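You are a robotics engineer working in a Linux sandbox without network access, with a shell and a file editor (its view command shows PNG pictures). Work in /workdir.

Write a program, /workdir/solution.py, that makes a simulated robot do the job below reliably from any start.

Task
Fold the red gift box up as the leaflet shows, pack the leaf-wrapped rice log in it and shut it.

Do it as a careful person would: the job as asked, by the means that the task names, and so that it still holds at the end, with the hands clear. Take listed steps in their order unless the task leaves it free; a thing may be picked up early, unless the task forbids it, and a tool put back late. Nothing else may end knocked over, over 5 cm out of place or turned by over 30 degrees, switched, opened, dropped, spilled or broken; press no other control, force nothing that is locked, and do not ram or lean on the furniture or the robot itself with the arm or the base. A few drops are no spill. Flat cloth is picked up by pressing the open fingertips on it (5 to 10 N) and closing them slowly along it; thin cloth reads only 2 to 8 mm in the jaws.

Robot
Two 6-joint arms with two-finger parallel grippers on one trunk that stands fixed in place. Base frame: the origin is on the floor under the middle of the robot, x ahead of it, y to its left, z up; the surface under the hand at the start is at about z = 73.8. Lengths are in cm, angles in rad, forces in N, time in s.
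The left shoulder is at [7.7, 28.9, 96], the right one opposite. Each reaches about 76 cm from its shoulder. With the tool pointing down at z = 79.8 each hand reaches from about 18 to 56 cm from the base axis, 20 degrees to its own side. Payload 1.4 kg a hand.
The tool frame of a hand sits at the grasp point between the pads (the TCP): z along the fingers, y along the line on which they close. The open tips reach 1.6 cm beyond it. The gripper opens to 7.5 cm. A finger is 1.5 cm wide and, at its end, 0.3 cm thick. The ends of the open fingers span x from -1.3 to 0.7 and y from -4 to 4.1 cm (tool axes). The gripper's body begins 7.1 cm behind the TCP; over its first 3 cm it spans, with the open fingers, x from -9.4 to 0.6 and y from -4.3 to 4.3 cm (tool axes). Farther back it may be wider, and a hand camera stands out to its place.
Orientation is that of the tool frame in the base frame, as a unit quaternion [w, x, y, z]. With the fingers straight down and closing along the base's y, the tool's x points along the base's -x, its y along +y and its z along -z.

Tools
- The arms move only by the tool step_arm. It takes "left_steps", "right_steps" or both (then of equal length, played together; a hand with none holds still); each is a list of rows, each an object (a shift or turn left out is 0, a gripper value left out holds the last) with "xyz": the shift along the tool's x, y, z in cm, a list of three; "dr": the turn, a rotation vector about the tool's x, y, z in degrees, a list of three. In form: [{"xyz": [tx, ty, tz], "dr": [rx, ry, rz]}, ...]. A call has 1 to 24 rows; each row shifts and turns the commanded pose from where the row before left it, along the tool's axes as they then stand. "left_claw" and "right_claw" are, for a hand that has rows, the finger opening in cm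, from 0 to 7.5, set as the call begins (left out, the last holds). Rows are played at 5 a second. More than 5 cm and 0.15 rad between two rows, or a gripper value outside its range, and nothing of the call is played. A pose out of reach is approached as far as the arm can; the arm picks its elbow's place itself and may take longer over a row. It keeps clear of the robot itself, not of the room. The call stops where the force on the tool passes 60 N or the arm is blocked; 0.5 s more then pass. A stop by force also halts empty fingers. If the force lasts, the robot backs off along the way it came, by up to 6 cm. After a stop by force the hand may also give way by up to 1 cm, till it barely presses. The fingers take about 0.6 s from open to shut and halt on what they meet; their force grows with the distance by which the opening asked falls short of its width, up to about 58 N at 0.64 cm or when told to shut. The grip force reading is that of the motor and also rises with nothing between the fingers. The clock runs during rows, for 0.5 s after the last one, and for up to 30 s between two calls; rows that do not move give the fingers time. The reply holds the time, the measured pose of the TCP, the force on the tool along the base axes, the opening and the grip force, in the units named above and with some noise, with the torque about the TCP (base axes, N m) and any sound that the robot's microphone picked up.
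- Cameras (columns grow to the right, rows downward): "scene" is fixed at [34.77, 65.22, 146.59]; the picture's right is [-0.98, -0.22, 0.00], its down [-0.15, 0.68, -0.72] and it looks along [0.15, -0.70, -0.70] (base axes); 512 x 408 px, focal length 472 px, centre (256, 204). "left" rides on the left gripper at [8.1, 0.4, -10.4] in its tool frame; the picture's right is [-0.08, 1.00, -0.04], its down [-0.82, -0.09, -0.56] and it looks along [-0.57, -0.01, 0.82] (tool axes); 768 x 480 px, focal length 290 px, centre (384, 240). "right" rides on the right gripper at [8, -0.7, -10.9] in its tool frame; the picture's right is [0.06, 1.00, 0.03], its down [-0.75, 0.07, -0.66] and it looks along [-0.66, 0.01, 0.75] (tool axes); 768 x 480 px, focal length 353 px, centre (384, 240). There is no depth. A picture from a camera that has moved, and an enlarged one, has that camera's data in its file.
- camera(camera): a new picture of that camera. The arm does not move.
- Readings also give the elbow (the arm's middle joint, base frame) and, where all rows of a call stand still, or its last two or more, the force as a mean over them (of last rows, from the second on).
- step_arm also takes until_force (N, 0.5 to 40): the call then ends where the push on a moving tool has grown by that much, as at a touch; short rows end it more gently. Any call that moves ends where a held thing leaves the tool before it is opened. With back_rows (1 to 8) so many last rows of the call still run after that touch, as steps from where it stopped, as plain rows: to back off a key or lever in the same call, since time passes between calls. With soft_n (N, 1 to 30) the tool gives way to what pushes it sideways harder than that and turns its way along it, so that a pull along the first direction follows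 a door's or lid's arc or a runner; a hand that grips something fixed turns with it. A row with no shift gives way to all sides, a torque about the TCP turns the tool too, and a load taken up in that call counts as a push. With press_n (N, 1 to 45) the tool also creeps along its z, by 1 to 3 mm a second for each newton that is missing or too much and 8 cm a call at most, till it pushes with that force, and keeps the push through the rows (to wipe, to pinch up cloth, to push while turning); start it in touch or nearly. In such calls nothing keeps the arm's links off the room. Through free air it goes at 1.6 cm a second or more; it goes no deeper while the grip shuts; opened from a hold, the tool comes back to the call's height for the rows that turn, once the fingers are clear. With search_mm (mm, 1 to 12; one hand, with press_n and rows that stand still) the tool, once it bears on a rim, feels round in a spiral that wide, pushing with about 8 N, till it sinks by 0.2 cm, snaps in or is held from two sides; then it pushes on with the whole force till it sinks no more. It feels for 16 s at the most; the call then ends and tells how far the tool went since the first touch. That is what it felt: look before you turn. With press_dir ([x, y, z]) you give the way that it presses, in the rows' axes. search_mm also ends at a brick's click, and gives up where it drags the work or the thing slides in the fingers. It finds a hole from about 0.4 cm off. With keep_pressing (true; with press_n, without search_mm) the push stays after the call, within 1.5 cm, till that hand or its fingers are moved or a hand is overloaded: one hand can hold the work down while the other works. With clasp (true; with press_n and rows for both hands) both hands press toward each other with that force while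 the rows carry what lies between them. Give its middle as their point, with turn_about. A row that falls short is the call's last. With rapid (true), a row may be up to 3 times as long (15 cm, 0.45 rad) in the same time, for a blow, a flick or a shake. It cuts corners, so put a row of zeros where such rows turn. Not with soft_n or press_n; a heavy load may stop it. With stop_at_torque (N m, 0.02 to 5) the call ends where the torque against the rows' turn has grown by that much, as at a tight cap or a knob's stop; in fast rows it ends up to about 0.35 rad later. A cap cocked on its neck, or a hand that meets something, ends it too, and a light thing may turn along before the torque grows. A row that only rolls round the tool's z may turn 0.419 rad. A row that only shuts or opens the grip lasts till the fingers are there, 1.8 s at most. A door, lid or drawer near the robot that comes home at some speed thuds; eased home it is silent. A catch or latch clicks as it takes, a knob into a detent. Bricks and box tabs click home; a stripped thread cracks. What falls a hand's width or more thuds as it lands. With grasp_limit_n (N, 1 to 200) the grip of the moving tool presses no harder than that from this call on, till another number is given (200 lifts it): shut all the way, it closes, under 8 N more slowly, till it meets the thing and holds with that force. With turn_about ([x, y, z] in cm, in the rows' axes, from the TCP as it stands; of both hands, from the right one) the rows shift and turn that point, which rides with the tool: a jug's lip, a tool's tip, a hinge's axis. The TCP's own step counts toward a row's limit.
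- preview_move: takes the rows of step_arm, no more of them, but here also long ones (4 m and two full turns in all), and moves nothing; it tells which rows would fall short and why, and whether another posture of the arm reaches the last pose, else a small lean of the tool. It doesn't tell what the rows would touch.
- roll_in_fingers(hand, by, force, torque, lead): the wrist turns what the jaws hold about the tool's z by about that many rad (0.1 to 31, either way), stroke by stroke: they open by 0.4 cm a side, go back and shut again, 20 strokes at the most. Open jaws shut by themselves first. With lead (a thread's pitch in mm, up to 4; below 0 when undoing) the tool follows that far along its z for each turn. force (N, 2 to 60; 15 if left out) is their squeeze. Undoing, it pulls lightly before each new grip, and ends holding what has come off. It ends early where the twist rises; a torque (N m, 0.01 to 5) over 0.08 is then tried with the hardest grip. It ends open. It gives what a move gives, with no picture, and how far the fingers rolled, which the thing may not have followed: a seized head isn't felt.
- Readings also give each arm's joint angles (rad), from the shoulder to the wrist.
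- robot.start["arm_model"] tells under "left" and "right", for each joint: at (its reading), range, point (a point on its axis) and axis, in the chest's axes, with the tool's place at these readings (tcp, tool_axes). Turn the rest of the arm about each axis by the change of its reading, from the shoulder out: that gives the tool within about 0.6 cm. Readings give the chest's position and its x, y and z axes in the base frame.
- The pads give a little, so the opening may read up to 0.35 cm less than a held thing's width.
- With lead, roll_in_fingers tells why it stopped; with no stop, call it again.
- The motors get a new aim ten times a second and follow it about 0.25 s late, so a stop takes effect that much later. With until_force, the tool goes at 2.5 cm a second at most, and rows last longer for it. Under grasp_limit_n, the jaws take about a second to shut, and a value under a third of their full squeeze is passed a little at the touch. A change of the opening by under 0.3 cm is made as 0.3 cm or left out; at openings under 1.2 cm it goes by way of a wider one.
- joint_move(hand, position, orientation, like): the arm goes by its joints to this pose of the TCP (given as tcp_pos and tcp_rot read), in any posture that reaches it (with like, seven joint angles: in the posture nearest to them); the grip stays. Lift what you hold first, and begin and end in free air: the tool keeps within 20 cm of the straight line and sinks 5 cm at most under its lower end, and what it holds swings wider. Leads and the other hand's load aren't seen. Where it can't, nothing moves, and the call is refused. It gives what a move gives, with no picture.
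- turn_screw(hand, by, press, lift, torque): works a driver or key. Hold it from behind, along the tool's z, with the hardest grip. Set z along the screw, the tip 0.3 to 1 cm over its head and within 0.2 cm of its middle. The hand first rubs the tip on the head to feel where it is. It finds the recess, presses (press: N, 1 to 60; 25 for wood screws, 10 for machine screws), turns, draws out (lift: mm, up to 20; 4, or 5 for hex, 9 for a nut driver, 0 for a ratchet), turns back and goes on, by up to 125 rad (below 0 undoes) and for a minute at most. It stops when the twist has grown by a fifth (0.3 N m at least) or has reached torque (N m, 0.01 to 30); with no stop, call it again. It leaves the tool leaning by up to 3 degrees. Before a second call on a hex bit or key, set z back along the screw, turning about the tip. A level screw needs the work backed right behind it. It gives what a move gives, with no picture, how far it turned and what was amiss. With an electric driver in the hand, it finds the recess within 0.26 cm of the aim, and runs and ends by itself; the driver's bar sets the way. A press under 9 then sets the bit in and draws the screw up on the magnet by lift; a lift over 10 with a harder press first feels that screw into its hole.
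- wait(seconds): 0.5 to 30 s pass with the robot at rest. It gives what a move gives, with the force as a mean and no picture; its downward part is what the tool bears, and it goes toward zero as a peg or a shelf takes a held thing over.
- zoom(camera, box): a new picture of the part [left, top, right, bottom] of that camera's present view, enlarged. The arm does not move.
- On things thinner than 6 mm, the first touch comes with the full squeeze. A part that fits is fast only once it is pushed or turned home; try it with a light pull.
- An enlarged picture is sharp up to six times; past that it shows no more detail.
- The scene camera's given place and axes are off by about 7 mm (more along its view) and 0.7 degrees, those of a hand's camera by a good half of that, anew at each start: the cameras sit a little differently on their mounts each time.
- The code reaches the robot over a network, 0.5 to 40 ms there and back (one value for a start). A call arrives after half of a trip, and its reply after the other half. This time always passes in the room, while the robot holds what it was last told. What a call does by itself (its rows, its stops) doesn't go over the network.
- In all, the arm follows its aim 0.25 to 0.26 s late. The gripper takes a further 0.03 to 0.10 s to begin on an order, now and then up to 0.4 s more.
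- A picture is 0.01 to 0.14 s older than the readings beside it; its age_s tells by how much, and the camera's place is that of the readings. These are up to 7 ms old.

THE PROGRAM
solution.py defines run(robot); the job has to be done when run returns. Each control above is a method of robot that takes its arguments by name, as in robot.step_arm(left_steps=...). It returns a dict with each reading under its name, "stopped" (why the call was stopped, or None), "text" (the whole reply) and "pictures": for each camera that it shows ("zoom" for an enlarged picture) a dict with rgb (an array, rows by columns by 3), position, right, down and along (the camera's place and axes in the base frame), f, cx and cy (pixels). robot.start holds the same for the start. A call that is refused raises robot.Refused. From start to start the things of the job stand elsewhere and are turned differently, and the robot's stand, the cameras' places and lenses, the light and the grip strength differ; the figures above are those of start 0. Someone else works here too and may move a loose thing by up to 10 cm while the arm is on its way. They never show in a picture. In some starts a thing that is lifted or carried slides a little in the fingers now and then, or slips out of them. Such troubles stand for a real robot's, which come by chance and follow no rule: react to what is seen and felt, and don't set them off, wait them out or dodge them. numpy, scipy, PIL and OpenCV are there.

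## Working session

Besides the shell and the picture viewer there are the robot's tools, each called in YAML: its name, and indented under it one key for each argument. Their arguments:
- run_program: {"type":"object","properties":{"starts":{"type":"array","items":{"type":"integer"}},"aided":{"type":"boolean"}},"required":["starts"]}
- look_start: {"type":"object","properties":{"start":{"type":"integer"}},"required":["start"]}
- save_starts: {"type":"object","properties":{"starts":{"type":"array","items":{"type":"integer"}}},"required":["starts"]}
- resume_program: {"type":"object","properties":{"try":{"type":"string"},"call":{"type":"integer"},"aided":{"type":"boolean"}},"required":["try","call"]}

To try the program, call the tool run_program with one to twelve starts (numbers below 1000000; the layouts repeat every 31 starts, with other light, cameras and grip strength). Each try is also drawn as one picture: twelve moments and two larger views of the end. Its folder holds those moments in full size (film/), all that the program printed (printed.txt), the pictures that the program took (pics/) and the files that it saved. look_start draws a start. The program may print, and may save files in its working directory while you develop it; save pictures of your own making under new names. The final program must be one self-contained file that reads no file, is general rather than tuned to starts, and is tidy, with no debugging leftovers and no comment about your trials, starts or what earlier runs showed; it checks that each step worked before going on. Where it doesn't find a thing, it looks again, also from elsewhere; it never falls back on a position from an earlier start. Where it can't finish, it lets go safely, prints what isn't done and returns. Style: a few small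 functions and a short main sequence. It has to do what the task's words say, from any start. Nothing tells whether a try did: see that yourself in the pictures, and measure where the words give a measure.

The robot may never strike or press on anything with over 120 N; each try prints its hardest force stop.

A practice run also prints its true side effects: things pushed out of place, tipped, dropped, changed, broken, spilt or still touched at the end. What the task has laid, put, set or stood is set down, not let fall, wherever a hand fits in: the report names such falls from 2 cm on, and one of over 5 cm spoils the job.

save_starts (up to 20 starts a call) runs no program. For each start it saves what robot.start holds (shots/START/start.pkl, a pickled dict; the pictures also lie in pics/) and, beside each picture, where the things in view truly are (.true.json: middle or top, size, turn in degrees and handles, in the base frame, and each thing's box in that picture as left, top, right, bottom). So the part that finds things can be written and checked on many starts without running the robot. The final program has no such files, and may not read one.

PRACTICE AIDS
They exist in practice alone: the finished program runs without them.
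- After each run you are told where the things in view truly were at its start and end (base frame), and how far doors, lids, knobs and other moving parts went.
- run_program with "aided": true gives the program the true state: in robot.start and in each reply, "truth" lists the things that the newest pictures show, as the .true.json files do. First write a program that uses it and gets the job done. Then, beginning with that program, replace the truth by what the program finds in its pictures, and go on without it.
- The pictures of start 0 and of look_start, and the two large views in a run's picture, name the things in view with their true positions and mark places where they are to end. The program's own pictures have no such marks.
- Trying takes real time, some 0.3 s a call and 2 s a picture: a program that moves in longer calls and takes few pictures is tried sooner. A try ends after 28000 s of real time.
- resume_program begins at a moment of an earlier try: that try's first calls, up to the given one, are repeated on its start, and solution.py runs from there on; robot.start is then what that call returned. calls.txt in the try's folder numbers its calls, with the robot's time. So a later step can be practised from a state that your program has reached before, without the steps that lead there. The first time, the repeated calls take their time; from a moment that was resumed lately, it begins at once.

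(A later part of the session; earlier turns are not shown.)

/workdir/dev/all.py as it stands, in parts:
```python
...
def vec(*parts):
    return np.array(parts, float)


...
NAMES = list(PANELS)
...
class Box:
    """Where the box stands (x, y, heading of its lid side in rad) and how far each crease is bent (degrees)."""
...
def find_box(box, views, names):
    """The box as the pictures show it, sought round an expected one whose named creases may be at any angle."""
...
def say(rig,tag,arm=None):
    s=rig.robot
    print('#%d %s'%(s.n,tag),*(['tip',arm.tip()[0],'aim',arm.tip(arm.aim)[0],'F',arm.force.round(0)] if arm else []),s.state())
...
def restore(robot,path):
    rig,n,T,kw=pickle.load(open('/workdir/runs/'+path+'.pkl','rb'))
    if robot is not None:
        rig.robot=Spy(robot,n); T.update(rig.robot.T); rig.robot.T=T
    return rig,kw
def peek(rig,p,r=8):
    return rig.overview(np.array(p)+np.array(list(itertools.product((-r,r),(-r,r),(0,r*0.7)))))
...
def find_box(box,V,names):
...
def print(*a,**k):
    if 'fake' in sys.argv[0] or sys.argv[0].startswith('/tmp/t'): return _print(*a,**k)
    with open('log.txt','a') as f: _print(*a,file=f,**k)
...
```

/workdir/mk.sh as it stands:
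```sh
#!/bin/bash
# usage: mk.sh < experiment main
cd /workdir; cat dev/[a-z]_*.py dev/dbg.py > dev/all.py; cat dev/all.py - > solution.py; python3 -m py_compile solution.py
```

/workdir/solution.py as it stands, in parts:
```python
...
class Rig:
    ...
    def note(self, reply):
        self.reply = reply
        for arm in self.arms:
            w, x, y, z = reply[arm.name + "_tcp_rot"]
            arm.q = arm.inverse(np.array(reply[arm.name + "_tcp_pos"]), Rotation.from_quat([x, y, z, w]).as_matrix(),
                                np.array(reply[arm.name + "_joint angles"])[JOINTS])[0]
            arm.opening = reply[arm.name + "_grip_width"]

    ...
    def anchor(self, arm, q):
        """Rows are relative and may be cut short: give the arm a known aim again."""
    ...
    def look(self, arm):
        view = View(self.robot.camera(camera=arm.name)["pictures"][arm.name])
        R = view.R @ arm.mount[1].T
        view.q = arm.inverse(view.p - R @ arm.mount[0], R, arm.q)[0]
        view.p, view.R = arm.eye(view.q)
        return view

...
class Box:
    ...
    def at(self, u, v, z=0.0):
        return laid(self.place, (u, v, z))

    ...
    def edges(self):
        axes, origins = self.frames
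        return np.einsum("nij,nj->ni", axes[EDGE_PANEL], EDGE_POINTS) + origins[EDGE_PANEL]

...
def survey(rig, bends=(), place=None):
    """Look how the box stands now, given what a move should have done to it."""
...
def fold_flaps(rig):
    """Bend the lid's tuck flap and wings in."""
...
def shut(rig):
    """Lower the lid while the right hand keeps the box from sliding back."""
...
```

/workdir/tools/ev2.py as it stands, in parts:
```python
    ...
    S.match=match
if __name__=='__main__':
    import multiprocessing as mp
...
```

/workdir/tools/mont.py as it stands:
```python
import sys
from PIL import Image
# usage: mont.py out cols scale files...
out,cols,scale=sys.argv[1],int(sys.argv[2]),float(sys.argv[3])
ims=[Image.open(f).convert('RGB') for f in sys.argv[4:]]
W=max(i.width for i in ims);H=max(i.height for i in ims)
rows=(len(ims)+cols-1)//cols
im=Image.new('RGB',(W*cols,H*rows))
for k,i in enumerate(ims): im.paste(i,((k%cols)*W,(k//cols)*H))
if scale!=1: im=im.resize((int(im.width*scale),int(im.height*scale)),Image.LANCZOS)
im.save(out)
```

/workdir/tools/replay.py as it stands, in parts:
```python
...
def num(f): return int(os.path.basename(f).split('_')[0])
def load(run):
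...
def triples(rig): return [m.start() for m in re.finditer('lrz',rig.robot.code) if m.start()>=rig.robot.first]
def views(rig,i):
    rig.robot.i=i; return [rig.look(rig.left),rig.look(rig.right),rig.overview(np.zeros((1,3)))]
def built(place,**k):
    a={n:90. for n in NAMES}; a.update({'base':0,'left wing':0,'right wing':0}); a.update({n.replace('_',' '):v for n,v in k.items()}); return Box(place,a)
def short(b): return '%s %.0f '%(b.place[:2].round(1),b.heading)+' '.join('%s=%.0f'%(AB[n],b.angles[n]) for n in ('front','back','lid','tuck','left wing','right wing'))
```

```bash
cd /workdir; cat dev/a_core.py; cat dev/dbg.py
```

```text
import contextlib
import functools
import itertools
import re

import cv2
import numpy as np
from scipy.optimize import least_squares, minimize
from scipy.spatial.distance import cdist
from scipy.spatial.transform import Rotation

TABLE_GUESS = 73.8
UP = np.array([0.0, 0.0, 1.0])
TIP = np.array([0.0, 0.0, 1.6])
JOINTS = [0, 1, 3, 4, 5, 6]
SAG = np.radians([0, 0.08, 0.06, 0.6, 0.7, 0.3])
STIFFNESS = np.array([80, 80, 80, 10, 10, 10])
FRICTION_LAG = np.array([6, 8, 10, 10, 6, 7]) / 1000


class Trouble(Exception):
    """A step did not work."""


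# ---------------------------------------------------------------- geometry

def vec(*parts):
    return np.array(parts, float)


def unit(v):
    v = np.asarray(v, float)
    return v / (np.linalg.norm(v, axis=-1, keepdims=True) + 1e-12)


def rot(v):
    return cv2.Rodrigues(np.asarray(v, float))[0]


def rotvec(R):
    return Rotation.from_matrix(R).as_rotvec()


def heading(deg):
    return vec(np.cos(np.radians(deg)), np.sin(np.radians(deg)), 0)


def bearing(v):
    return np.degrees(np.arctan2(v[1], v[0]))


def attitude(camera, lean=0.0, toward=0.0, slant=0.0):
    """Tool axes: fingers down with the camera side at heading `camera`, the wrist swung to that side
    by `slant`, and then all swung by `lean` so that the fingers point toward heading `toward` (degrees)."""
    x = heading(camera)
    return (rot(np.cross(-UP, heading(toward)) * np.radians(lean)) @ rot(np.cross(UP, x) * np.radians(slant))
            @ np.c_[x, np.cross(-UP, x), -UP])


class View:
    """A picture with the place and axes of its camera."""

    def __init__(self, picture):
        self.rgb = picture["rgb"]
        self.smooth = cv2.GaussianBlur(self.rgb.astype(np.float32), (0, 0), 0.7)
        self.f = picture["f"]
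        self.centre = vec(picture["cx"], picture["cy"]) - 0.5
        self.p = np.array(picture["position"], float)
        self.R = Rotation.from_matrix(np.c_[picture["right"], picture["down"], picture["along"]]).as_matrix()

    def project(self, points, pose=None):
        p, R = pose or (self.p, self.R)
        d = (points - p) @ R
        return self.centre + self.f * d[..., :2] / np.maximum(d[..., 2:], 0.5)

    def colours(self, pixels):
        """The colours at a grid of pixels; not a number outside the picture."""
        if not len(pixels):
            return np.zeros(pixels.shape[:2] + (3,))
        return cv2.remap(self.smooth, np.float32(pixels), None, cv2.INTER_LINEAR, borderValue=(np.nan,) * 3)


# -------------------------------------------------------------------- arms

class Arm:
    """One arm. `chain` is what the motors read; `tip` is where the fingertips
    truly are, in a frame that has the table top at z = 0."""

    def __init__(self, start, name):
        model, chest = start["arm_model"][name], np.array(start["chest position"])
        self.name, self.side = name, 1 if name == "left" else -1
        self.zero = np.array(model["at"])[JOINTS]
        self.limits = np.array(model["range"])[JOINTS]
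        self.points = np.array(model["point"])[JOINTS] + chest
        self.axes = unit(np.array(model["axis"])[JOINTS])
        self.tool = np.array(model["tcp"]) + chest, Rotation.from_matrix(np.array(model["tool_axes"]).T).as_matrix()
        eye = View(start["pictures"][name])
        self.mount = self.tool[1].T @ (eye.p - self.tool[0]), self.tool[1].T @ eye.R
        self.errors = np.zeros(15)
        self.sightings = []
        self.q = self.aim = self.zero

    def chain(self, q):
        R, t, points, axes = np.eye(3), np.zeros(3), [], []
        for axis, point, turn in zip(self.axes, self.points, q - self.zero):
            points.append(R @ point + t)
            axes.append(R @ axis)
            R = R @ rot(axis * turn)
            t = points[-1] - R @ point
        return R @ self.tool[0] + t, R @ self.tool[1], np.array(points), np.array(axes)

    def inverse(self, p, R, q, limits=None, point=0 * TIP, turn_weight=20):
        """The joint angles that come nearest to a pose of a point of the tool, and by how much they miss it (cm, rad)."""
        weight, (low, high) = np.repeat([1, turn_weight], 3), (self.limits if limits is None else limits).T
        for _ in range(40):
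            at, axes_now, points, axes = self.chain(q)
            at = at + axes_now @ point
            miss = np.r_[p - at, cv2.Rodrigues(R @ axes_now.T)[0].ravel()]
            J = np.c_[np.cross(axes, at - points), axes].T * weight[:, None]
            stuck = step = np.zeros(6)
            for _ in range(2):
                free = np.linalg.solve(J.T @ J + np.diag(1 + stuck), J.T @ (miss * weight) + stuck * step)
                free /= max(1, abs(free).max() / 0.4)
                step = np.clip(free, low - q, high - q)
                stuck = 1e6 * (step != free)
            q = q + step
            if abs(step).max() < 1e-4:
                break
        return q, np.linalg.norm(miss.reshape(2, 3), axis=1)

    def sag(self, q):
        p, R, points, axes = self.chain(q)
        places = np.array([points[0], points[1:3].mean(0), points[2:4].mean(0), 0.2 * points[3] + 0.8 * points[4],
                           points[5] - 3.5 * R[:, 2], p + R @ [-4, 0, -9]])
        weights = vec(0, 14.4, 9.6, 4.6, 3.9, 6.9)
        levers = np.array([weights[j:] @ (places[j:] - points[j]) for j in range(6)]) / 100
        return SAG * (axes * np.cross(levers, -UP)).sum(1)

    def tip(self, q=None, errors=None, sag=None):
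        q = self.q if q is None else q
        errors = self.errors if errors is None else errors
        p, R = self.chain(q + errors[:6] + (self.sag(q) if sag is None else sag))[:2]
        return p + errors[6:9] - TABLE_GUESS * UP + R @ TIP, R

    def eye_in_tool(self, errors):
        return self.mount[0] + errors[9:12] - TIP, rot(errors[12:]) @ self.mount[1]

    def eye(self, q, errors=None, sag=None):
        errors = self.errors if errors is None else errors
        (p, R), (at, axes) = self.tip(q, errors, sag), self.eye_in_tool(errors)
        return p + R @ at, R @ axes

    def reach(self, p, R, seed, margin=0.0, give=0.2):
        """Motor angles that put the fingertips at a point, turned by at most `give` from the given axes, or None."""
        limits, offsets = self.limits + [margin, -margin], self.errors[:6] + self.sag(seed)
        limits[2, 0], q = 0.7, seed + offsets
        for turn_weight in (20, 2) if give else (20,):
            q, miss = self.inverse(p + TABLE_GUESS * UP - self.errors[6:9], R, q, limits + offsets[:, None], TIP, turn_weight)
            if miss[0] < 0.05 + give / turn_weight and miss[1] < 0.003 + give:
                return np.clip(q - self.errors[:6] - self.sag(q - self.errors[:6]), *self.limits.T)
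        return None

    def swing(self, start, end):
        """Motor angles along the straight way of the joints."""
        count = 1
        while True:
            track = np.linspace(start, end, count + 1)
            poses = [self.chain(step)[:2] for step in track]
            size = max(max(np.linalg.norm(a[0] - b[0]) / 4.0, np.linalg.norm(rotvec(a[1].T @ b[1])) / 0.14)
                       for a, b in zip(poses, poses[1:]))
            if size <= 1:
                return list(track[1:])
            count = int(count * size) + 1

    def bulk(self, q):
        """Balls (centre and radius) that enclose the hand and the forearm."""
        p, R, points, _ = self.chain(q + self.errors[:6])
        half = self.opening / 2
        hand = np.array([(x, side * (half + y), z, r) for side in (1, -1) for x, y, z, r in (
            (0, 0, 0.8, 0.9), (-1, 0, -1.4, 1.7), (-2.3, 0.3, -4.2, 2.6))]
            + [(-4.4, 0, -9, 5.6), (-4.4, 0, -15, 5), (8.5, 0, -11, 3.3), (3, 0, -13, 2.5)])
        balls = np.r_[np.c_[p + hand[:, :3] @ R.T, hand[:, 3]], np.c_[np.r_[np.linspace(*points[2:4], 5), points[4:5]], [5] * 6]]
        return balls + np.r_[self.errors[6:9] - TABLE_GUESS * UP, 0]

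    def pressing(self, p, R, force, point=None):
        """The pose to aim at so that the soft arm, held back at (p, R), pushes with a force at a point."""
        q = self.reach(p, R, self.aim)
        if q is None:
            return p, R
        tcp, axes_now, points, axes = self.chain(q)
        levers = tcp + axes_now @ TIP + (0 if point is None else point - p) - points
        return self.tip(q + (axes * np.cross(levers / 100, force)).sum(1) / STIFFNESS)


class Rig:
    """Both arms, the cameras, and what is known of the work."""
    holder = box = goal = edge = centre = log_spot = None

    def __init__(self, robot):
        self.robot = robot
        self.arms = self.left, self.right = [Arm(robot.start, name) for name in ("left", "right")]
        self.scene = View(robot.start["pictures"]["scene"])
        self.scene.p = self.scene.p - TABLE_GUESS * UP
        self.things = {}
        self.note(robot.start)

    def note(self, reply):
        self.reply = reply
        for arm in self.arms:
            w, x, y, z = reply[arm.name + "_tcp_rot"]
            arm.q = arm.inverse(np.array(reply[arm.name + "_tcp_pos"]), Rotation.from_quat([x, y, z, w]).as_matrix(),
                                np.array(reply[arm.name + "_joint angles"])[JOINTS])[0]
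            arm.opening = reply[arm.name + "_grip_width"]
            arm.force,arm.squeeze=np.array(reply[arm.name+'_contact_force']),reply[arm.name+'_grip_force']

    def play(self, tracks, claws=None, **options):
        """Run each arm through its list of motor angles, one row each."""
        count = max(len(track) for track in tracks.values())
        for first in range(0, count, 24):
            call = dict(options)
            for arm, track in tracks.items():
                rows = call[arm.name + "_steps"] = []
                for i in range(first, min(first + 24, count)):
                    p, R = arm.chain(arm.aim)[:2]
                    arm.aim = track[min(i, len(track) - 1)]
                    to, axes = arm.chain(arm.aim)[:2]
                    rows.append({"xyz": (R.T @ (to - p)).tolist(), "dr": np.degrees(rotvec(R.T @ axes)).tolist()})
                if (claws or {}).get(arm) is not None:
                    call[arm.name + "_claw"] = float(claws[arm])
            self.note(self.robot.step_arm(**call))
            why = self.reply["stopped"] or ""
            if why or "out of reach" in self.reply["text"]:
                for arm in self.arms:
                    self.anchor(arm, arm.q if arm in tracks else arm.aim)
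                slip = re.search(r"row (\d+).*left the tool", why)
                rest = slip and {arm: track[first + int(slip[1]) - 1:] or track[-1:] for arm, track in tracks.items()}
                return slip and self.play({arm: arm.swing(arm.aim, t[0]) + t[1:] for arm, t in rest.items()}, claws, **options)
        return True

    def anchor(self, arm, q):
        """Rows are relative and may be cut short: give the arm a known aim again."""
        arm.aim = np.clip(q, *(arm.limits + [0.01, -0.01]).T)
        p, R = arm.chain(arm.aim)[:2]
        try:
            self.note(self.robot.joint_move(hand=arm.name, position=p.tolist(), like=np.insert(arm.aim, 2, 0).tolist(),
                                            orientation=np.roll(Rotation.from_matrix(R).as_quat(), 1).tolist()))
        except self.robot.Refused as refusal:
            print(f"The {arm.name} arm's aim stays uncertain: {refusal}")

    def track(self, arm, poses, pace=2.5):
        """Motor angles along straight lines through fingertip poses, each joint leading by what friction holds it back."""
        q, track = arm.q, [arm.aim]
        p, R = arm.tip(arm.aim)
        for to, axes in poses:
            axes = R if axes is None else axes
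            turn = rotvec(axes @ R.T)
            count = int(max(np.linalg.norm(to - p) / pace, np.linalg.norm(turn) / 0.13)) + 1
            for share in np.arange(1, count + 1) / count:
                before, q = q, arm.reach(p + (to - p) * share, rot(turn * share) @ R, q)
                if q is None:
                    raise Trouble(f"the {arm.name} hand cannot reach {np.round(to, 1)}")
                track += arm.swing(track[-1], np.clip(q + FRICTION_LAG * np.tanh((q - before) / 0.005), *arm.limits.T))
            p, R = to, axes
        return track[1:]

    def move(self, arm, poses, pace=2.5, claw=None, rest=0, **options):
        track = self.track(arm, poses, pace)
        return self.play({arm: track + track[-1:] * rest}, {arm: claw}, **options)

    def grip(self, arm, claw, rows=1, **options):
        return self.play({arm: [arm.aim] * rows}, {arm: claw}, **options)

    def look(self, arm):
        view = View(self.robot.camera(camera=arm.name)["pictures"][arm.name])
        R = view.R @ arm.mount[1].T
        view.q = arm.inverse(view.p - R @ arm.mount[0], R, arm.q)[0]
        view.p, view.R = arm.eye(view.q)
        return view

    def overview(self, points=None):
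        """The scene camera's picture, enlarged round the given points."""
        if points is None:
            view = View(self.robot.camera(camera="scene")["pictures"]["scene"])
        else:
            pixels, size = self.scene.project(points), self.scene.rgb.shape[1::-1]
            box = np.r_[np.clip(pixels.min(0) - 8, 0, np.subtract(size, 40)), np.clip(pixels.max(0) + 8, 40, size)]
            view = View(self.robot.zoom(camera="scene", box=[int(b) for b in box])["pictures"]["zoom"])
        view.p, view.R = self.scene.p, self.scene.R
        return view


import pickle, os, time, copy
np.set_printoptions(precision=2, suppress=True, linewidth=220)
SHORT={'front wall':'F','back wall':'B','lid':'lid','tuck flap':'tuck','left front ear':'eFL','right front ear':'eFR','left back ear':'eBL','right back ear':'eBR','left outer wall':'oL','left wall top':'tL','left inner wall':'iL','right outer wall':'oR','right wall top':'tR','right inner wall':'iR','left lid wing':'wL','right lid wing':'wR'}
class Spy:
    def __init__(s,robot,n=0):
        s.r=robot; s.start=robot.start; s.Refused=robot.Refused; s.T={}; s.n=n; s.take(robot.start)
    def take(s,r):
        s.fresh={t['name'] for t in r.get('truth') or []}; s.__dict__.setdefault('lately',[]).append(s.fresh)
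        for t in r.get('truth') or []: s.T[t['name']]=t
    def __getattr__(s,k):
        def f(**a):
            r=getattr(s.r,k)(**a); s.n+=1; s.take(r)
            if k in('step_arm','wait','joint_move'):
                extra=[l for l in r['text'].split('\n') if not l.startswith(('time:','left_','right_','chest','left joints allow','right joints allow','stops so far'))]
                if extra or r['stopped']: print('   !!',s.n,(r['stopped'] or '')[:90],*[e.replace('out of reach, approached as far as the arm can','oor')[:110] for e in extra])
            return r
        return f
    def changed(s,k):
        a=round(s.T['red gift box '+k]['now']); d=s.__dict__.setdefault('last',{})
        if d.get(k)==a: return False
        d[k]=a; return True
    def state(s):
        b=s.T.get('red gift box')
        if not b: return ''
        return 'box %s %d t%d '%(b['centre'],(b['yaw']+90+180)%360-180,b['tilt'])+' '.join('%s=%d%s'%(v,round(s.T['red gift box '+k]['now']),'' if 'red gift box '+k in s.fresh else '?') for k,v in SHORT.items() if 'red gift box '+k in s.T and abs(s.T['red gift box '+k]['now'])>=1.5 and s.changed(k))
def say(rig,tag,arm=None):
    s=rig.robot
    print('#%d %s'%(s.n,tag),*(['tip',arm.tip()[0],'aim',arm.tip(arm.aim)[0],'F',arm.force.round(0)] if arm else []),s.state())
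import sys, types
_m=sys.modules['_sol']=types.ModuleType('_sol')
for _n,_c in list(globals().items()):
    if isinstance(_c,type) and _c.__module__==__name__: _c.__module__='_sol'; setattr(_m,_n,_c)
def save(rig,tag,**kw):
    r=rig.robot; rig.robot=None
    pickle.dump((rig,r.n,r.T,kw),open('%s.pkl'%tag,'wb')); rig.robot=r
    print('SAVED',tag,'call',r.n)
def restore(robot,path):
    rig,n,T,kw=pickle.load(open('/workdir/runs/'+path+'.pkl','rb'))
    if robot is not None:
        rig.robot=Spy(robot,n); T.update(rig.robot.T); rig.robot.T=T
    return rig,kw
def peek(rig,p,r=8):
    return rig.overview(np.array(p)+np.array(list(itertools.product((-r,r),(-r,r),(0,r*0.7)))))
def draw(box,views,name=None,size=420):
    tiles=[]
    for v in views:
        seen,px,n=box.outline(v); allp=v.project(box.edges())
        lo=np.clip(allp.min(0)-10,0,None).astype(int); hi=np.minimum(allp.max(0)+10,v.rgb.shape[1::-1]).astype(int)
        s=size/max(hi-lo); im=cv2.resize(v.rgb[lo[1]:hi[1],lo[0]:hi[0]],None,fx=s,fy=s,interpolation=cv2.INTER_CUBIC)
        c=contrast(v,px,n,1.5)[1].max(1)
        for p,k in zip(px,c): cv2.circle(im,tuple(int(a) for a in((p-lo+0.5)*s)),1,(0,255,0) if k>0.07 else (0,0,255),-1)
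        tiles.append(np.pad(im,((0,max(0,size+1-im.shape[0])),(0,0),(0,0))))
    im=np.hstack(tiles)
    if name: cv2.imwrite(name+'.png',im[...,::-1])
    return im
def pl(box): return '%s %.1f '%(box.place[:2],box.heading)+' '.join('%s=%.0f'%(AB[k],a) for k,a in box.angles.items() if abs(a)>3)
def guarded(f):
    def run(robot):
        try: f(robot)
        except Exception as e:
            import traceback; print('CRASH',repr(e),[(x.name,x.lineno) for x in traceback.extract_tb(e.__traceback__)][1:])
    return run
def shot(rig,box,tag,arm=None,c=(5,0),r=16):
    peek(rig,box.at(*c),r); say(rig,tag,arm)
TRUE={n:'red gift box '+(n.replace('wing','lid wing').replace('top','wall top')+(' wall' if n.split()[-1] in('front','back','outer','inner') else ' flap' if n=='tuck' else '')) for n in NAMES[1:]}
def true_box(rig):
    s=rig.robot; b=s.T['red gift box']
    return Box(vec(*b['centre'][:2],np.radians(b['yaw']+90)),{n:(s.T[TRUE[n]]['now'] if n!='base' and TRUE[n] in s.T else 0.0) for n in NAMES})
_find_box=find_box; RIG=[]
AB={n:SHORT[TRUE[n][13:]] for n in NAMES[1:]}
def find_box(box,V,names):
    if not RIG: return _find_box(box,V,names)
    rig=RIG[0]; s=rig.robot; raw=[(v.rgb,v.f,v.centre,v.p,v.R) for v in V]
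    new=_find_box(box,V,names)
    if not s.T: print('#%d seen'%s.n,pl(new)); return new
    fresh=set().union(*s.lately[-3:]); true=true_box(rig)
    if not hasattr(rig,'off'): rig.off=Box(new.place-true.place).place; print('off',rig.off)
    true=true.changed(rig.off); e=Box(new.place-true.place).place
    if apart(new.place,true.place)<1.5: rig.off=rig.off+0.5*e
    pickle.dump((raw,box.place,box.angles,true.place,true.angles,[n for n in NAMES[1:] if TRUE[n] in fresh],list(names)),open('sv%d.pkl'%s.n,'wb'))
    bad=' '.join('%s%s:%.0f>%.0f'%(AB[n],'' if TRUE[n] in fresh else '?',true.slope(n),new.slope(n)) for n in NAMES[1:] if 'top' not in n and abs(new.slope(n)-true.slope(n))>(3 if n in names else 7) and not('ear' in n and true.angles[n.split()[0]+' outer']>80))
    say(rig,'survey %s %.0f %s {%s}'%(new.place[:2].round(1),new.heading,'OFF%s'%e if apart(new.place,true.place)>0.7 else '',bad))
    return new
def where(e):
    import traceback; print('   at',[(x.name,x.lineno) for x in traceback.extract_tb(e.__traceback__)][1:])
def own(rig,arm,tag,cam=None):
    rig.look(cam or arm); say(rig,tag,arm)
def stages(robot,first=None,last=None):
    if first: rig=restore(robot,first)[0]; rig.__dict__.setdefault('edge',(-0.2,36)); names=[f.__name__ for f in STEPS]; todo=STEPS[names.index(first.split('/')[1])+1:]
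    else: rig=Rig(Spy(robot)); todo=STEPS
    RIG[:]=[rig]
    for step in todo:
        if not carry_out(rig,step): print('GAVE UP'); break
        save(rig,step.__name__)
        if step.__name__==last: break
    return rig
_print=print
def print(*a,**k):
    if 'fake' in sys.argv[0] or sys.argv[0].startswith('/tmp/t'): return _print(*a,**k)
    with open('log.txt','a') as f: _print(*a,file=f,**k)
def closeup(rig,arm,point,half=30):
    v=rig.look(arm); c=v.project(point); return rig.robot.zoom(camera=arm.name,box=[int(c[0]-1.6*half),int(c[1]-half),int(c[0]+1.6*half),int(c[1]+half)])
def midway(robot,state,n,first,last=None,holder=None):
    rig=restore(robot,state)[0]
    if 'fake' not in sys.argv[0]:
        rig.note(robot.start) if 'left_tcp_pos' in robot.start else rig.note(rig.robot.wait(seconds=0.5))
        rig.robot.n+=n-pickle.load(open('/workdir/runs/'+state+'.pkl','rb'))[1]
        for arm in rig.arms: rig.anchor(arm,arm.q)
    RIG[:]=[rig]; rig.box=true_box(rig).changed(rig.off) if 0 else rig.box
    stand_by(rig); [rig.look(a) for a in rig.arms]; rig.overview(); rig.box=true_box(rig).changed(rig.off)
    survey(rig); names=[f.__name__ for f in STEPS]
    for step in STEPS[names.index(first):]:
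        if not carry_out(rig,step): print('GAVE UP'); break
        save(rig,step.__name__)
        if step.__name__==last: break
def log_truth(rig):
    if not rig.robot.T: return ''
    rig.overview(); t=rig.robot.T['leaf-wrapped rice log']; return 'log %s t%d'%(t['centre'],t['tilt'])
```

save_starts:
  starts: [955]

```text
shots/955: start.pkl, pics/000_scene.true.json, pics/000_right.true.json, pics/000_left.true.json
```

```bash
cd /workdir && cat dev/[a-z]_*.py dev/dbg.py > dev/all.py && cat > /tmp/t955.py <<'E'
import sys; sys.path[:0]=['/workdir/tools']
from replay import *
rig=load('113_start955'); T=triples(rig); fs=rig.robot.files
print([num(fs[i+2]) for i in T][-14:])
print([a.errors for a in rig.arms])
idx={num(fs[i+2]):i for i in T}
b=built(vec(43,3,0),lid=-15,tuck=12)
for k,bends in ((683,{}),(683,{}),(704,{'lid':-5,'tuck':60}),(729,{'left wing':95}),(753,{'right wing':95}),(758,{})):
    b=find_box(Box(b.place,{**b.angles,**bends}),views(rig,idx[k]),bends); print(k,short(b))
    if k==753: pickle.dump((b.place,b.angles),open('/tmp/b955.pkl','wb'))
b=Box(b.place,{**b.angles,**dict.fromkeys(NAMES[1:],90)})
for k,bends in ((782,{'lid':90}),(785,None),(790,{})):
    bends=b.angles if bends is None else bends
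    b=find_box(Box(b.place,{**b.angles,**bends}),views(rig,idx[k]),bends); print(k,short(b))
E
python3 /tmp/t955.py; sed -n 692,722p runs/113_start955/calls.txt; md5sum solution.py
```

```text
[640, 652, 683, 704, 729, 753, 758, 782, 785, 790, 814, 817, 822, 845]
[array([-0.02, -0.03,  0.01, -0.02, -0.04, -0.05, -0.06, -0.18,  0.02,  0.24, -0.38, -0.02,  0.01, -0.  ,  0.  ]), array([-0.  , -0.02, -0.  , -0.  , -0.  , -0.05,  0.06,  0.18, -0.26,  0.24,  0.13, -0.19, -0.  ,  0.  , -0.  ])]
683 [42.1  2.7] 1 F=88 B=89 lid=-23 tuck=13 wL=-0 wR=-0
683 [42.1  2.8] 1 F=87 B=89 lid=-23 tuck=13 wL=0 wR=-0
704 [42.6  2.6] 2 F=88 B=90 lid=-10 tuck=52 wL=2 wR=2
729 [42.2  2.4] 2 F=87 B=90 lid=-9 tuck=53 wL=98 wR=2
753 [42.1  2.6] 2 F=88 B=91 lid=-9 tuck=53 wL=97 wR=96
758 [41.9  2.6] 2 F=88 B=91 lid=-8 tuck=52 wL=96 wR=97
782 [42.6  2.4] -1 F=88 B=92 lid=54 tuck=45 wL=94 wR=95
785 [42.6  2.4] -1 F=88 B=92 lid=54 tuck=46 wL=94 wR=96
790 [42.5  2.8] -1 F=88 B=92 lid=54 tuck=45 wL=94 wR=96
692 1287.6 s step_arm
693 1289.2 s step_arm
694 1292.0 s step_arm
695 1292.7 s joint_move
696 1295.0 s step_arm
697 1295.8 s joint_move
698 1295.8 s camera
699 1295.8 s camera
700 1295.9 s zoom
701 1301.9 s step_arm
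702 1304.4 s step_arm
703 1304.5 s camera
704 1304.5 s camera
705 1304.5 s zoom
706 1310.4 s step_arm
707 1311.7 s step_arm
708 1313.0 s step_arm
709 1314.2 s step_arm
710 1315.3 s step_arm
711 1316.5 s step_arm
712 1317.8 s step_arm
713 1318.7 s step_arm
714 1319.8 s step_arm
715 1320.7 s step_arm
716 1321.6 s step_arm
717 1322.8 s step_arm
718 1328.1 s step_arm
719 1332.2 s step_arm
720 1334.4 s step_arm
721 1336.3 s step_arm
722 1339.3 s step_arm
13665215ba064705c98c01bafa2ff2b9  solution.py
```

```bash
cd /workdir && cat > /tmp/t955b.py <<'E'
import sys; sys.path[:0]=['/workdir/tools']
from replay import *
def state(run,zoom,call,place,**ang):
    rig=load(run); T=triples(rig); fs=rig.robot.files; idx={num(fs[i+2]):i for i in T}
    b=built(place,**ang)
    for _ in range(2): b=find_box(b,views(rig,idx[zoom]),{k.replace('_',' '):v for k,v in ang.items()})
    print(short(b)); rig.box=b; rig.goal=vec(np.clip(b.place[0],42,45),3,0); rig.things={'box':np.pad(b.edges(),((0,0),(0,1)))}
    rig.__dict__.pop('play',None); rig.robot=None
    pickle.dump((rig,call,{},{}),open('/workdir/runs/%s/fold_flaps.pkl'%run,'wb'))
if __name__=='__main__': state('113_start955',753,700,vec(42.1,2.6,0.03),lid=-9,tuck=53,left_wing=97,right_wing=96)
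E
python3 /tmp/t955b.py; cp /tmp/t955b.py tools/mkstate.py
grep -n "def stand_by" -A22 dev/e_moves.py; grep -n "def lift_off" -A12 dev/*_*.py; grep -n "def fly" -A40 dev/e_moves.py
./mk.sh <<'E'
@guarded
def run(robot):
    rig=restore(robot,'113_start955/fold_flaps')[0]; RIG[:]=[rig]
    rig.note(rig.robot.wait(seconds=0.5))
    for arm in rig.arms: rig.anchor(arm,arm.q)
    survey(rig)
    global own
    def own(rig,arm,tag,cam=None):
        rig.look(arm); peek(rig,rig.box.at(0,0,2),11); say(rig,tag,arm)
    shut(rig)
E
```

```text
[42.1  2.7] 2 F=87 B=91 lid=-9 tuck=53 wL=97 wR=96
56:def stand_by(rig, *arms):
57-    """Hands up and aside, their cameras on the work."""
58-    for arm in arms or rig.arms:
59-        if arm is not rig.holder and abs(arm.q - posture(arm, *home(arm))).max() > 0.08:
60-            fly(rig, arm, home(arm), 7.5, rest=1)
61-            if abs(arm.q-arm.aim).max()>0.02: print('   DESYNC?',arm.name,arm.q-arm.aim)
62-            rig.anchor(arm, arm.aim)
63-
64-
65-def spot_log(rig):
66-    """The log's place, from wherever it shows best."""
67-    for attempt in range(2):
68-        views = [rig.overview()] + [rig.look(arm) for arm in rig.arms if attempt]
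69-        place, shown = max(filter(None, map(find_log, views)), key=lambda found: found[1], default=(None, 0))
70-        if shown > (0.4 if attempt else 0.8):
71-            return place
72-        stand_by(rig)
73-    raise Trouble("the log is not in sight")
74-
75-
76-def astride(log, pointing, floor):
77-    """The pose with a finger on either side of the log, as deep as the hand's body and a floor for the fingertips allow."""
78-    across = unit(np.cross(pointing, heading(np.degrees(log[2]))))
dev/f_fold.py:72:def lift_off(rig, arm, far=8.0):
dev/f_fold.py-73-    p, R = arm.tip()
dev/f_fold.py-74-    rig.move(arm, [(p, R), (p + far * UP, R)], 1.5)
dev/f_fold.py-75-
dev/f_fold.py-76-
dev/f_fold.py-77-def on_lid(box, wall, slope, far, radius=5.71):
dev/f_fold.py-78-    """The left hand's pose `far` up a lid of some slope, when the back wall stands at an angle."""
dev/f_fold.py-79-    u, z, _ = radius * heading(wall) + far * heading(slope)
dev/f_fold.py-80-    return box.at(5.09 + u, 2.5, z + CARD / 2), box.hand(90, 90 - slope, 180, 26 if radius < 6 else 14)
dev/f_fold.py-81-
dev/f_fold.py-82-
dev/f_fold.py-83-def lift_lid(rig, box):
dev/f_fold.py-84-    """Pinch the tuck flap and draw it up, taut, so that the lid stays off the table."""
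49:def fly(rig, arm, pose, claw=None, rest=0):
50-    goal = posture(arm, *pose, 0.0, (0, 0.2))
51-    if goal is None:
52-        raise Trouble(f"the {arm.name} hand cannot reach {np.round(pose[0], 1)}")
53-    travel(rig, arm, goal, claw, rest)
54-
55-
56-def stand_by(rig, *arms):
57-    """Hands up and aside, their cameras on the work."""
58-    for arm in arms or rig.arms:
59-        if arm is not rig.holder and abs(arm.q - posture(arm, *home(arm))).max() > 0.08:
60-            fly(rig, arm, home(arm), 7.5, rest=1)
61-            if abs(arm.q-arm.aim).max()>0.02: print('   DESYNC?',arm.name,arm.q-arm.aim)
62-            rig.anchor(arm, arm.aim)
63-
64-
65-def spot_log(rig):
66-    """The log's place, from wherever it shows best."""
67-    for attempt in range(2):
68-        views = [rig.overview()] + [rig.look(arm) for arm in rig.arms if attempt]
69-        place, shown = max(filter(None, map(find_log, views)), key=lambda found: found[1], default=(None, 0))
70-        if shown > (0.4 if attempt else 0.8):
71-            return place
72-        stand_by(rig)
73-    raise Trouble("the log is not in sight")
74-
75-
76-def astride(log, pointing, floor):
77-    """The pose with a finger on either side of the log, as deep as the hand's body and a floor for the fingertips allow."""
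78-    across = unit(np.cross(pointing, heading(np.degrees(log[2]))))
79-    p, R = laid(log, LOG_RADIUS * UP) + 1.3 * pointing, np.c_[np.cross(across, pointing), across, pointing]
80-    corners = (0.6, 2.75, 0, floor), (-0.5, 2.75, 0, floor), (-10, 5, -7, 0.5), (10.5, 2.5, -9.5, 0.5), (-8, 3, -20, 0.5)
81-    low = max(least - p[2] - R[2] @ [x, side * y, z] for x, y, z, least in corners for side in (1, -1))
82-    return p + pointing * max(low, 0) / pointing[2], R
83-
84-
85-def above(p, R):
86-    return p + 4 * UP - 4 * R[:, 2], R
87-
88-
89-def plan_slide(arm, log, goal):
```

resume_program:
  try: "113_start955"
  call: 700
  aided: true

```text
start 955: the program ran to its end; ended at 1346 s after 57 calls; force stops 0; side effects: none; picture: runs/115_start955/film.png
truly, at the start (base frame, cm): red gift box middle [40.6, 5.2, 73.9], turned -103.0 degrees; leaf-wrapped rice log middle [63.2, -14.6, 76.0], turned 40.0 degrees; red gift box inside top [40.9, 5.1, 74.0], turned -103.0 degrees; red gift box left front ear middle [35.4, 17.7, 73.9], turned to -0.0 degrees (shut 90.0, open 0.0); red gift box left outer wall middle [43.2, 16.8, 73.9], turned to -0.0 degrees (shut 90.0, open 0.0); red gift box left wall top middle [43.9, 19.8, 73.9], turned to -0.0 degrees (shut 90.0, open 0.0); red gift box left inner wall middle [44.5, 22.8, 73.9], turned to -0.0 degrees (shut 90.0, open 0.0); red gift box front wall middle [32.8, 6.9, 73.9], turned to -0.0 degrees (shut 90.0, open 0.0); red gift box right inner wall middle [36.6, -12.4, 73.9], turned to -0.0 degrees (shut 90.0, open 0.0); red gift box right wall top middle [37.2, -9.5, 73.9], turned to -0.0 degrees (shut 90.0, open 0.0); red gift box right front ear middle [30.5, -3.9, 73.9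], turned to -0.0 degrees (shut 90.0, open 0.0); red gift box right outer wall middle [37.9, -6.5, 73.9], turned to -0.0 degrees (shut 90.0, open 0.0); red gift box left back ear middle [50.6, 14.3, 73.9], turned to -0.0 degrees (shut 90.0, open 0.0); red gift box right back ear middle [45.7, -7.3, 73.9], turned to -0.0 degrees (shut 90.0, open 0.0); red gift box back wall middle [48.3, 3.4, 73.9], turned to -0.0 degrees (shut 90.0, open 0.0); red gift box left lid wing middle [58.4, 11.8, 73.9], turned to -0.0 degrees (shut 90.0, open 0.0)
truly, at the end (base frame, cm): red gift box middle [42.4, 2.6, 73.8], turned -92.0 degrees; leaf-wrapped rice log middle [42.4, 2.7, 76.1], turned 178.0 degrees; red gift box left lid wing middle [42.3, 10.7, 80.7], turned to 95.9 degrees (shut 90.0, open 0.0); red gift box tuck flap middle [36.6, 2.8, 84.8], turned to 42.3 degrees (shut 90.0, open 0.0); red gift box left wall top middle [42.7, 11.5, 79.5], turned to 90.9 degrees (shut 90.0, open 0.0); red gift box right lid wing middle [41.7, -5.4, 80.7], turned to 96.3 degrees (shut 90.0, open 0.0); red gift box left outer wall middle [42.7, 11.7, 76.7], turned to 89.5 degrees (shut 90.0, open 0.0); red gift box right wall top middle [42.1, -6.3, 79.5], turned to 94.3 degrees (shut 90.0, open 0.0); red gift box lid middle [43.3, 2.6, 82.4], turned to 54.6 degrees (shut 90.0, open 0.0); red gift box right outer wall middle [42.1, -6.5, 76.7], turned to 89.6 degrees (shut 90.0, open 0.0); red gift box front wall middle [37.3, 2.8, 76.7], turned to 90.7 degrees (shut 90.0, open 0.0); filter chamber middle [45.2, -48.2, 76.5], turned -132.0 degrees; red gift box back wall middle [47.4, 2.4, 76.7], turned to 91.1 degrees (shut 90.0, open 0.0)
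truly, parts that move: red gift box left front ear turns from 90 (shut) to 0 (open) degrees: -0 at the start, -24.6 to 172 on the way, 89.5 at the end; red gift box left outer wall turns from 90 (shut) to 0 (open) degrees: -0 at the start, -0.5 to 90.6 on the way, 89.5 at the end; red gift box left wall top turns from 90 (shut) to 0 (open) degrees: -0 at the start, -2.5 to 92.4 on the way, 90.9 at the end; red gift box left inner wall turns from 90 (shut) to 0 (open) degrees: -0 at the start, -0 to 131.7 on the way, 88.4 at the end; red gift box front wall turns from 90 (shut) to 0 (open) degrees: -0 at the start, -0 to 148.1 on the way, 90.7 at the end; red gift box right inner wall turns from 90 (shut) to 0 (open) degrees: -0 at the start, -0 to 107.4 on the way, 85 at the end; red gift box right wall top turns from 90 (shut) to 0 (open) degrees: -0 at the start, -4.6 to 100.4 on the way, 94.3 at the end; red gift box right front ear turns from 90 (shut) to 0 (open) degrees: -0 at the start, -24.6 to 172 on the way, 89.7 at the end
```

```bash
cd /workdir && cp bak/112/solution.py solution.py; ls -d runs/114*; cat runs/114*/log.txt; ls runs/114*/pics | grep png | tr '\n' ' '
```

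```text
ls: cannot access 'runs/114*': No such file or directory
cat: 'runs/114*/log.txt': No such file or directory
ls: cannot access 'runs/114*/pics': No such file or directory
```

```bash
cd /workdir && cat runs/115*/log.txt; f=$(ls runs/115*/pics/*zoom.png | tail -13 | head -12); python3 tools/mont.py /tmp/m.png 4 0.7 $f; f=$(ls runs/115*/pics/*left.png | tail -12 | head -11); python3 tools/mont.py /tmp/m2.png 4 0.5 $f
```

```text
off [0.34 0.12 0.  ]
#706 survey [42.   2.6] 2  {F?:0>88 B?:0>91} box [41.7, 2.5, 73.8] 2 t0 lid=-8 tuck=50 eFL=90 eFR=90 eBL=90 oL=90 tL=91 iL=88 oR=90 tR=94 iR=85 wL=96 wR=96
#711 survey [41.8  2.6] 2  {} box [41.7, 2.6, 73.8] 2 t0 F=90 B=91
#715 [ 0.01  0.05 -0.04] 2.8 tip [47.65 -0.23 18.63] aim [47.51 -0.35 18.72] F [ 6. -4.  2.] box [41.7, 2.6, 73.8] 1 t0 lid=-7 tuck=52
#718 [-0.03 -0.04 -0.13] 3.1 tip [45.25 -0.22 17.59] aim [44.7  -0.17 17.28] F [ 7. -6.  2.] box [41.7, 2.6, 73.8] 1 t0 lid=8 tuck=53
#721 [-0.06  0.12 -0.3 ] 3.3 tip [43.4  -0.44 16.05] aim [43.04 -0.4  15.21] F [ 1. -1.  3.] box [41.7, 2.6, 73.8] 1 t0 lid=21 tuck=64
#724 [ 0.6   0.02 -0.2 ] 3.5 tip [41.53 -0.38 13.93] aim [41.8  -0.12 12.86] F [-7.  3.  2.] box [41.7, 2.6, 73.8] 1 t0 lid=36 tuck=76
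#727 [ 0.89  0.14 -0.09] 3.6 tip [40.67 -0.51 11.84] aim [41.95 -0.3  10.99] F [-3.  1.  3.] box [41.8, 2.6, 73.8] 2 t0 B=90 lid=49 tuck=87
#730 [1.23 0.   1.38] 3.4 tip [38.93 -0.42  7.72] aim [40.87 -0.33  8.81] F [-4.  5.  2.] box [42.1, 2.7, 73.9] 1 t0 lid=78 tuck=85
#733 [ 0.63 -0.02  0.7 ] 3.4 tip [38.95 -0.42  6.62] aim [40.48 -0.15  7.23] F [-7.  2.  4.] box [42.8, 2.6, 73.8] -1 t0 F=91 B=91 lid=84 tuck=79
#736 [-0.16 -0.15 -0.19] 3.8 tip [39.16 -0.31  7.46] aim [40.33 -0.22  7.98] F [-7.  4.  0.] box [42.8, 2.6, 73.8] -1 t0 lid=79 tuck=71
#739 [-0.73 -0.09 -0.75] 4.4 tip [39.15 -0.39  7.99] aim [39.6  -0.29  7.8 ] F [-7.  7.  1.] box [42.8, 2.6, 73.9] -1 t0 lid=74 tuck=60
#742 [-1.12 -0.01 -0.74] 4.9 tip [39.09 -0.49  7.78] aim [38.75 -0.34  7.19] F [ 3. -3.  0.] box [42.7, 2.6, 73.9] -1 t0 lid=78 tuck=50
#745 [-0.89  0.1  -0.61] 4.9 tip [38.83 -0.6   7.02] aim [38.01 -0.36  6.13] F [-2.  1.  3.] box [42.7, 2.6, 73.8] -1 t0 lid=87 tuck=48
#748 pressed tip [38.75 -0.63  6.87] aim [37.26  0.4   4.69] F [ 4. -1.  7.] box [42.7, 2.6, 73.8] -1 t0 lid=88 tuck=42
#757 survey [42.6  2.5] -2  {iL:179>187} box [42.4, 2.6, 73.8] -2 t0 lid=55
CRASH Trouble('the lid does not stay shut') [('run', 1817), ('shut', 1650), ('until', 1463)]
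```

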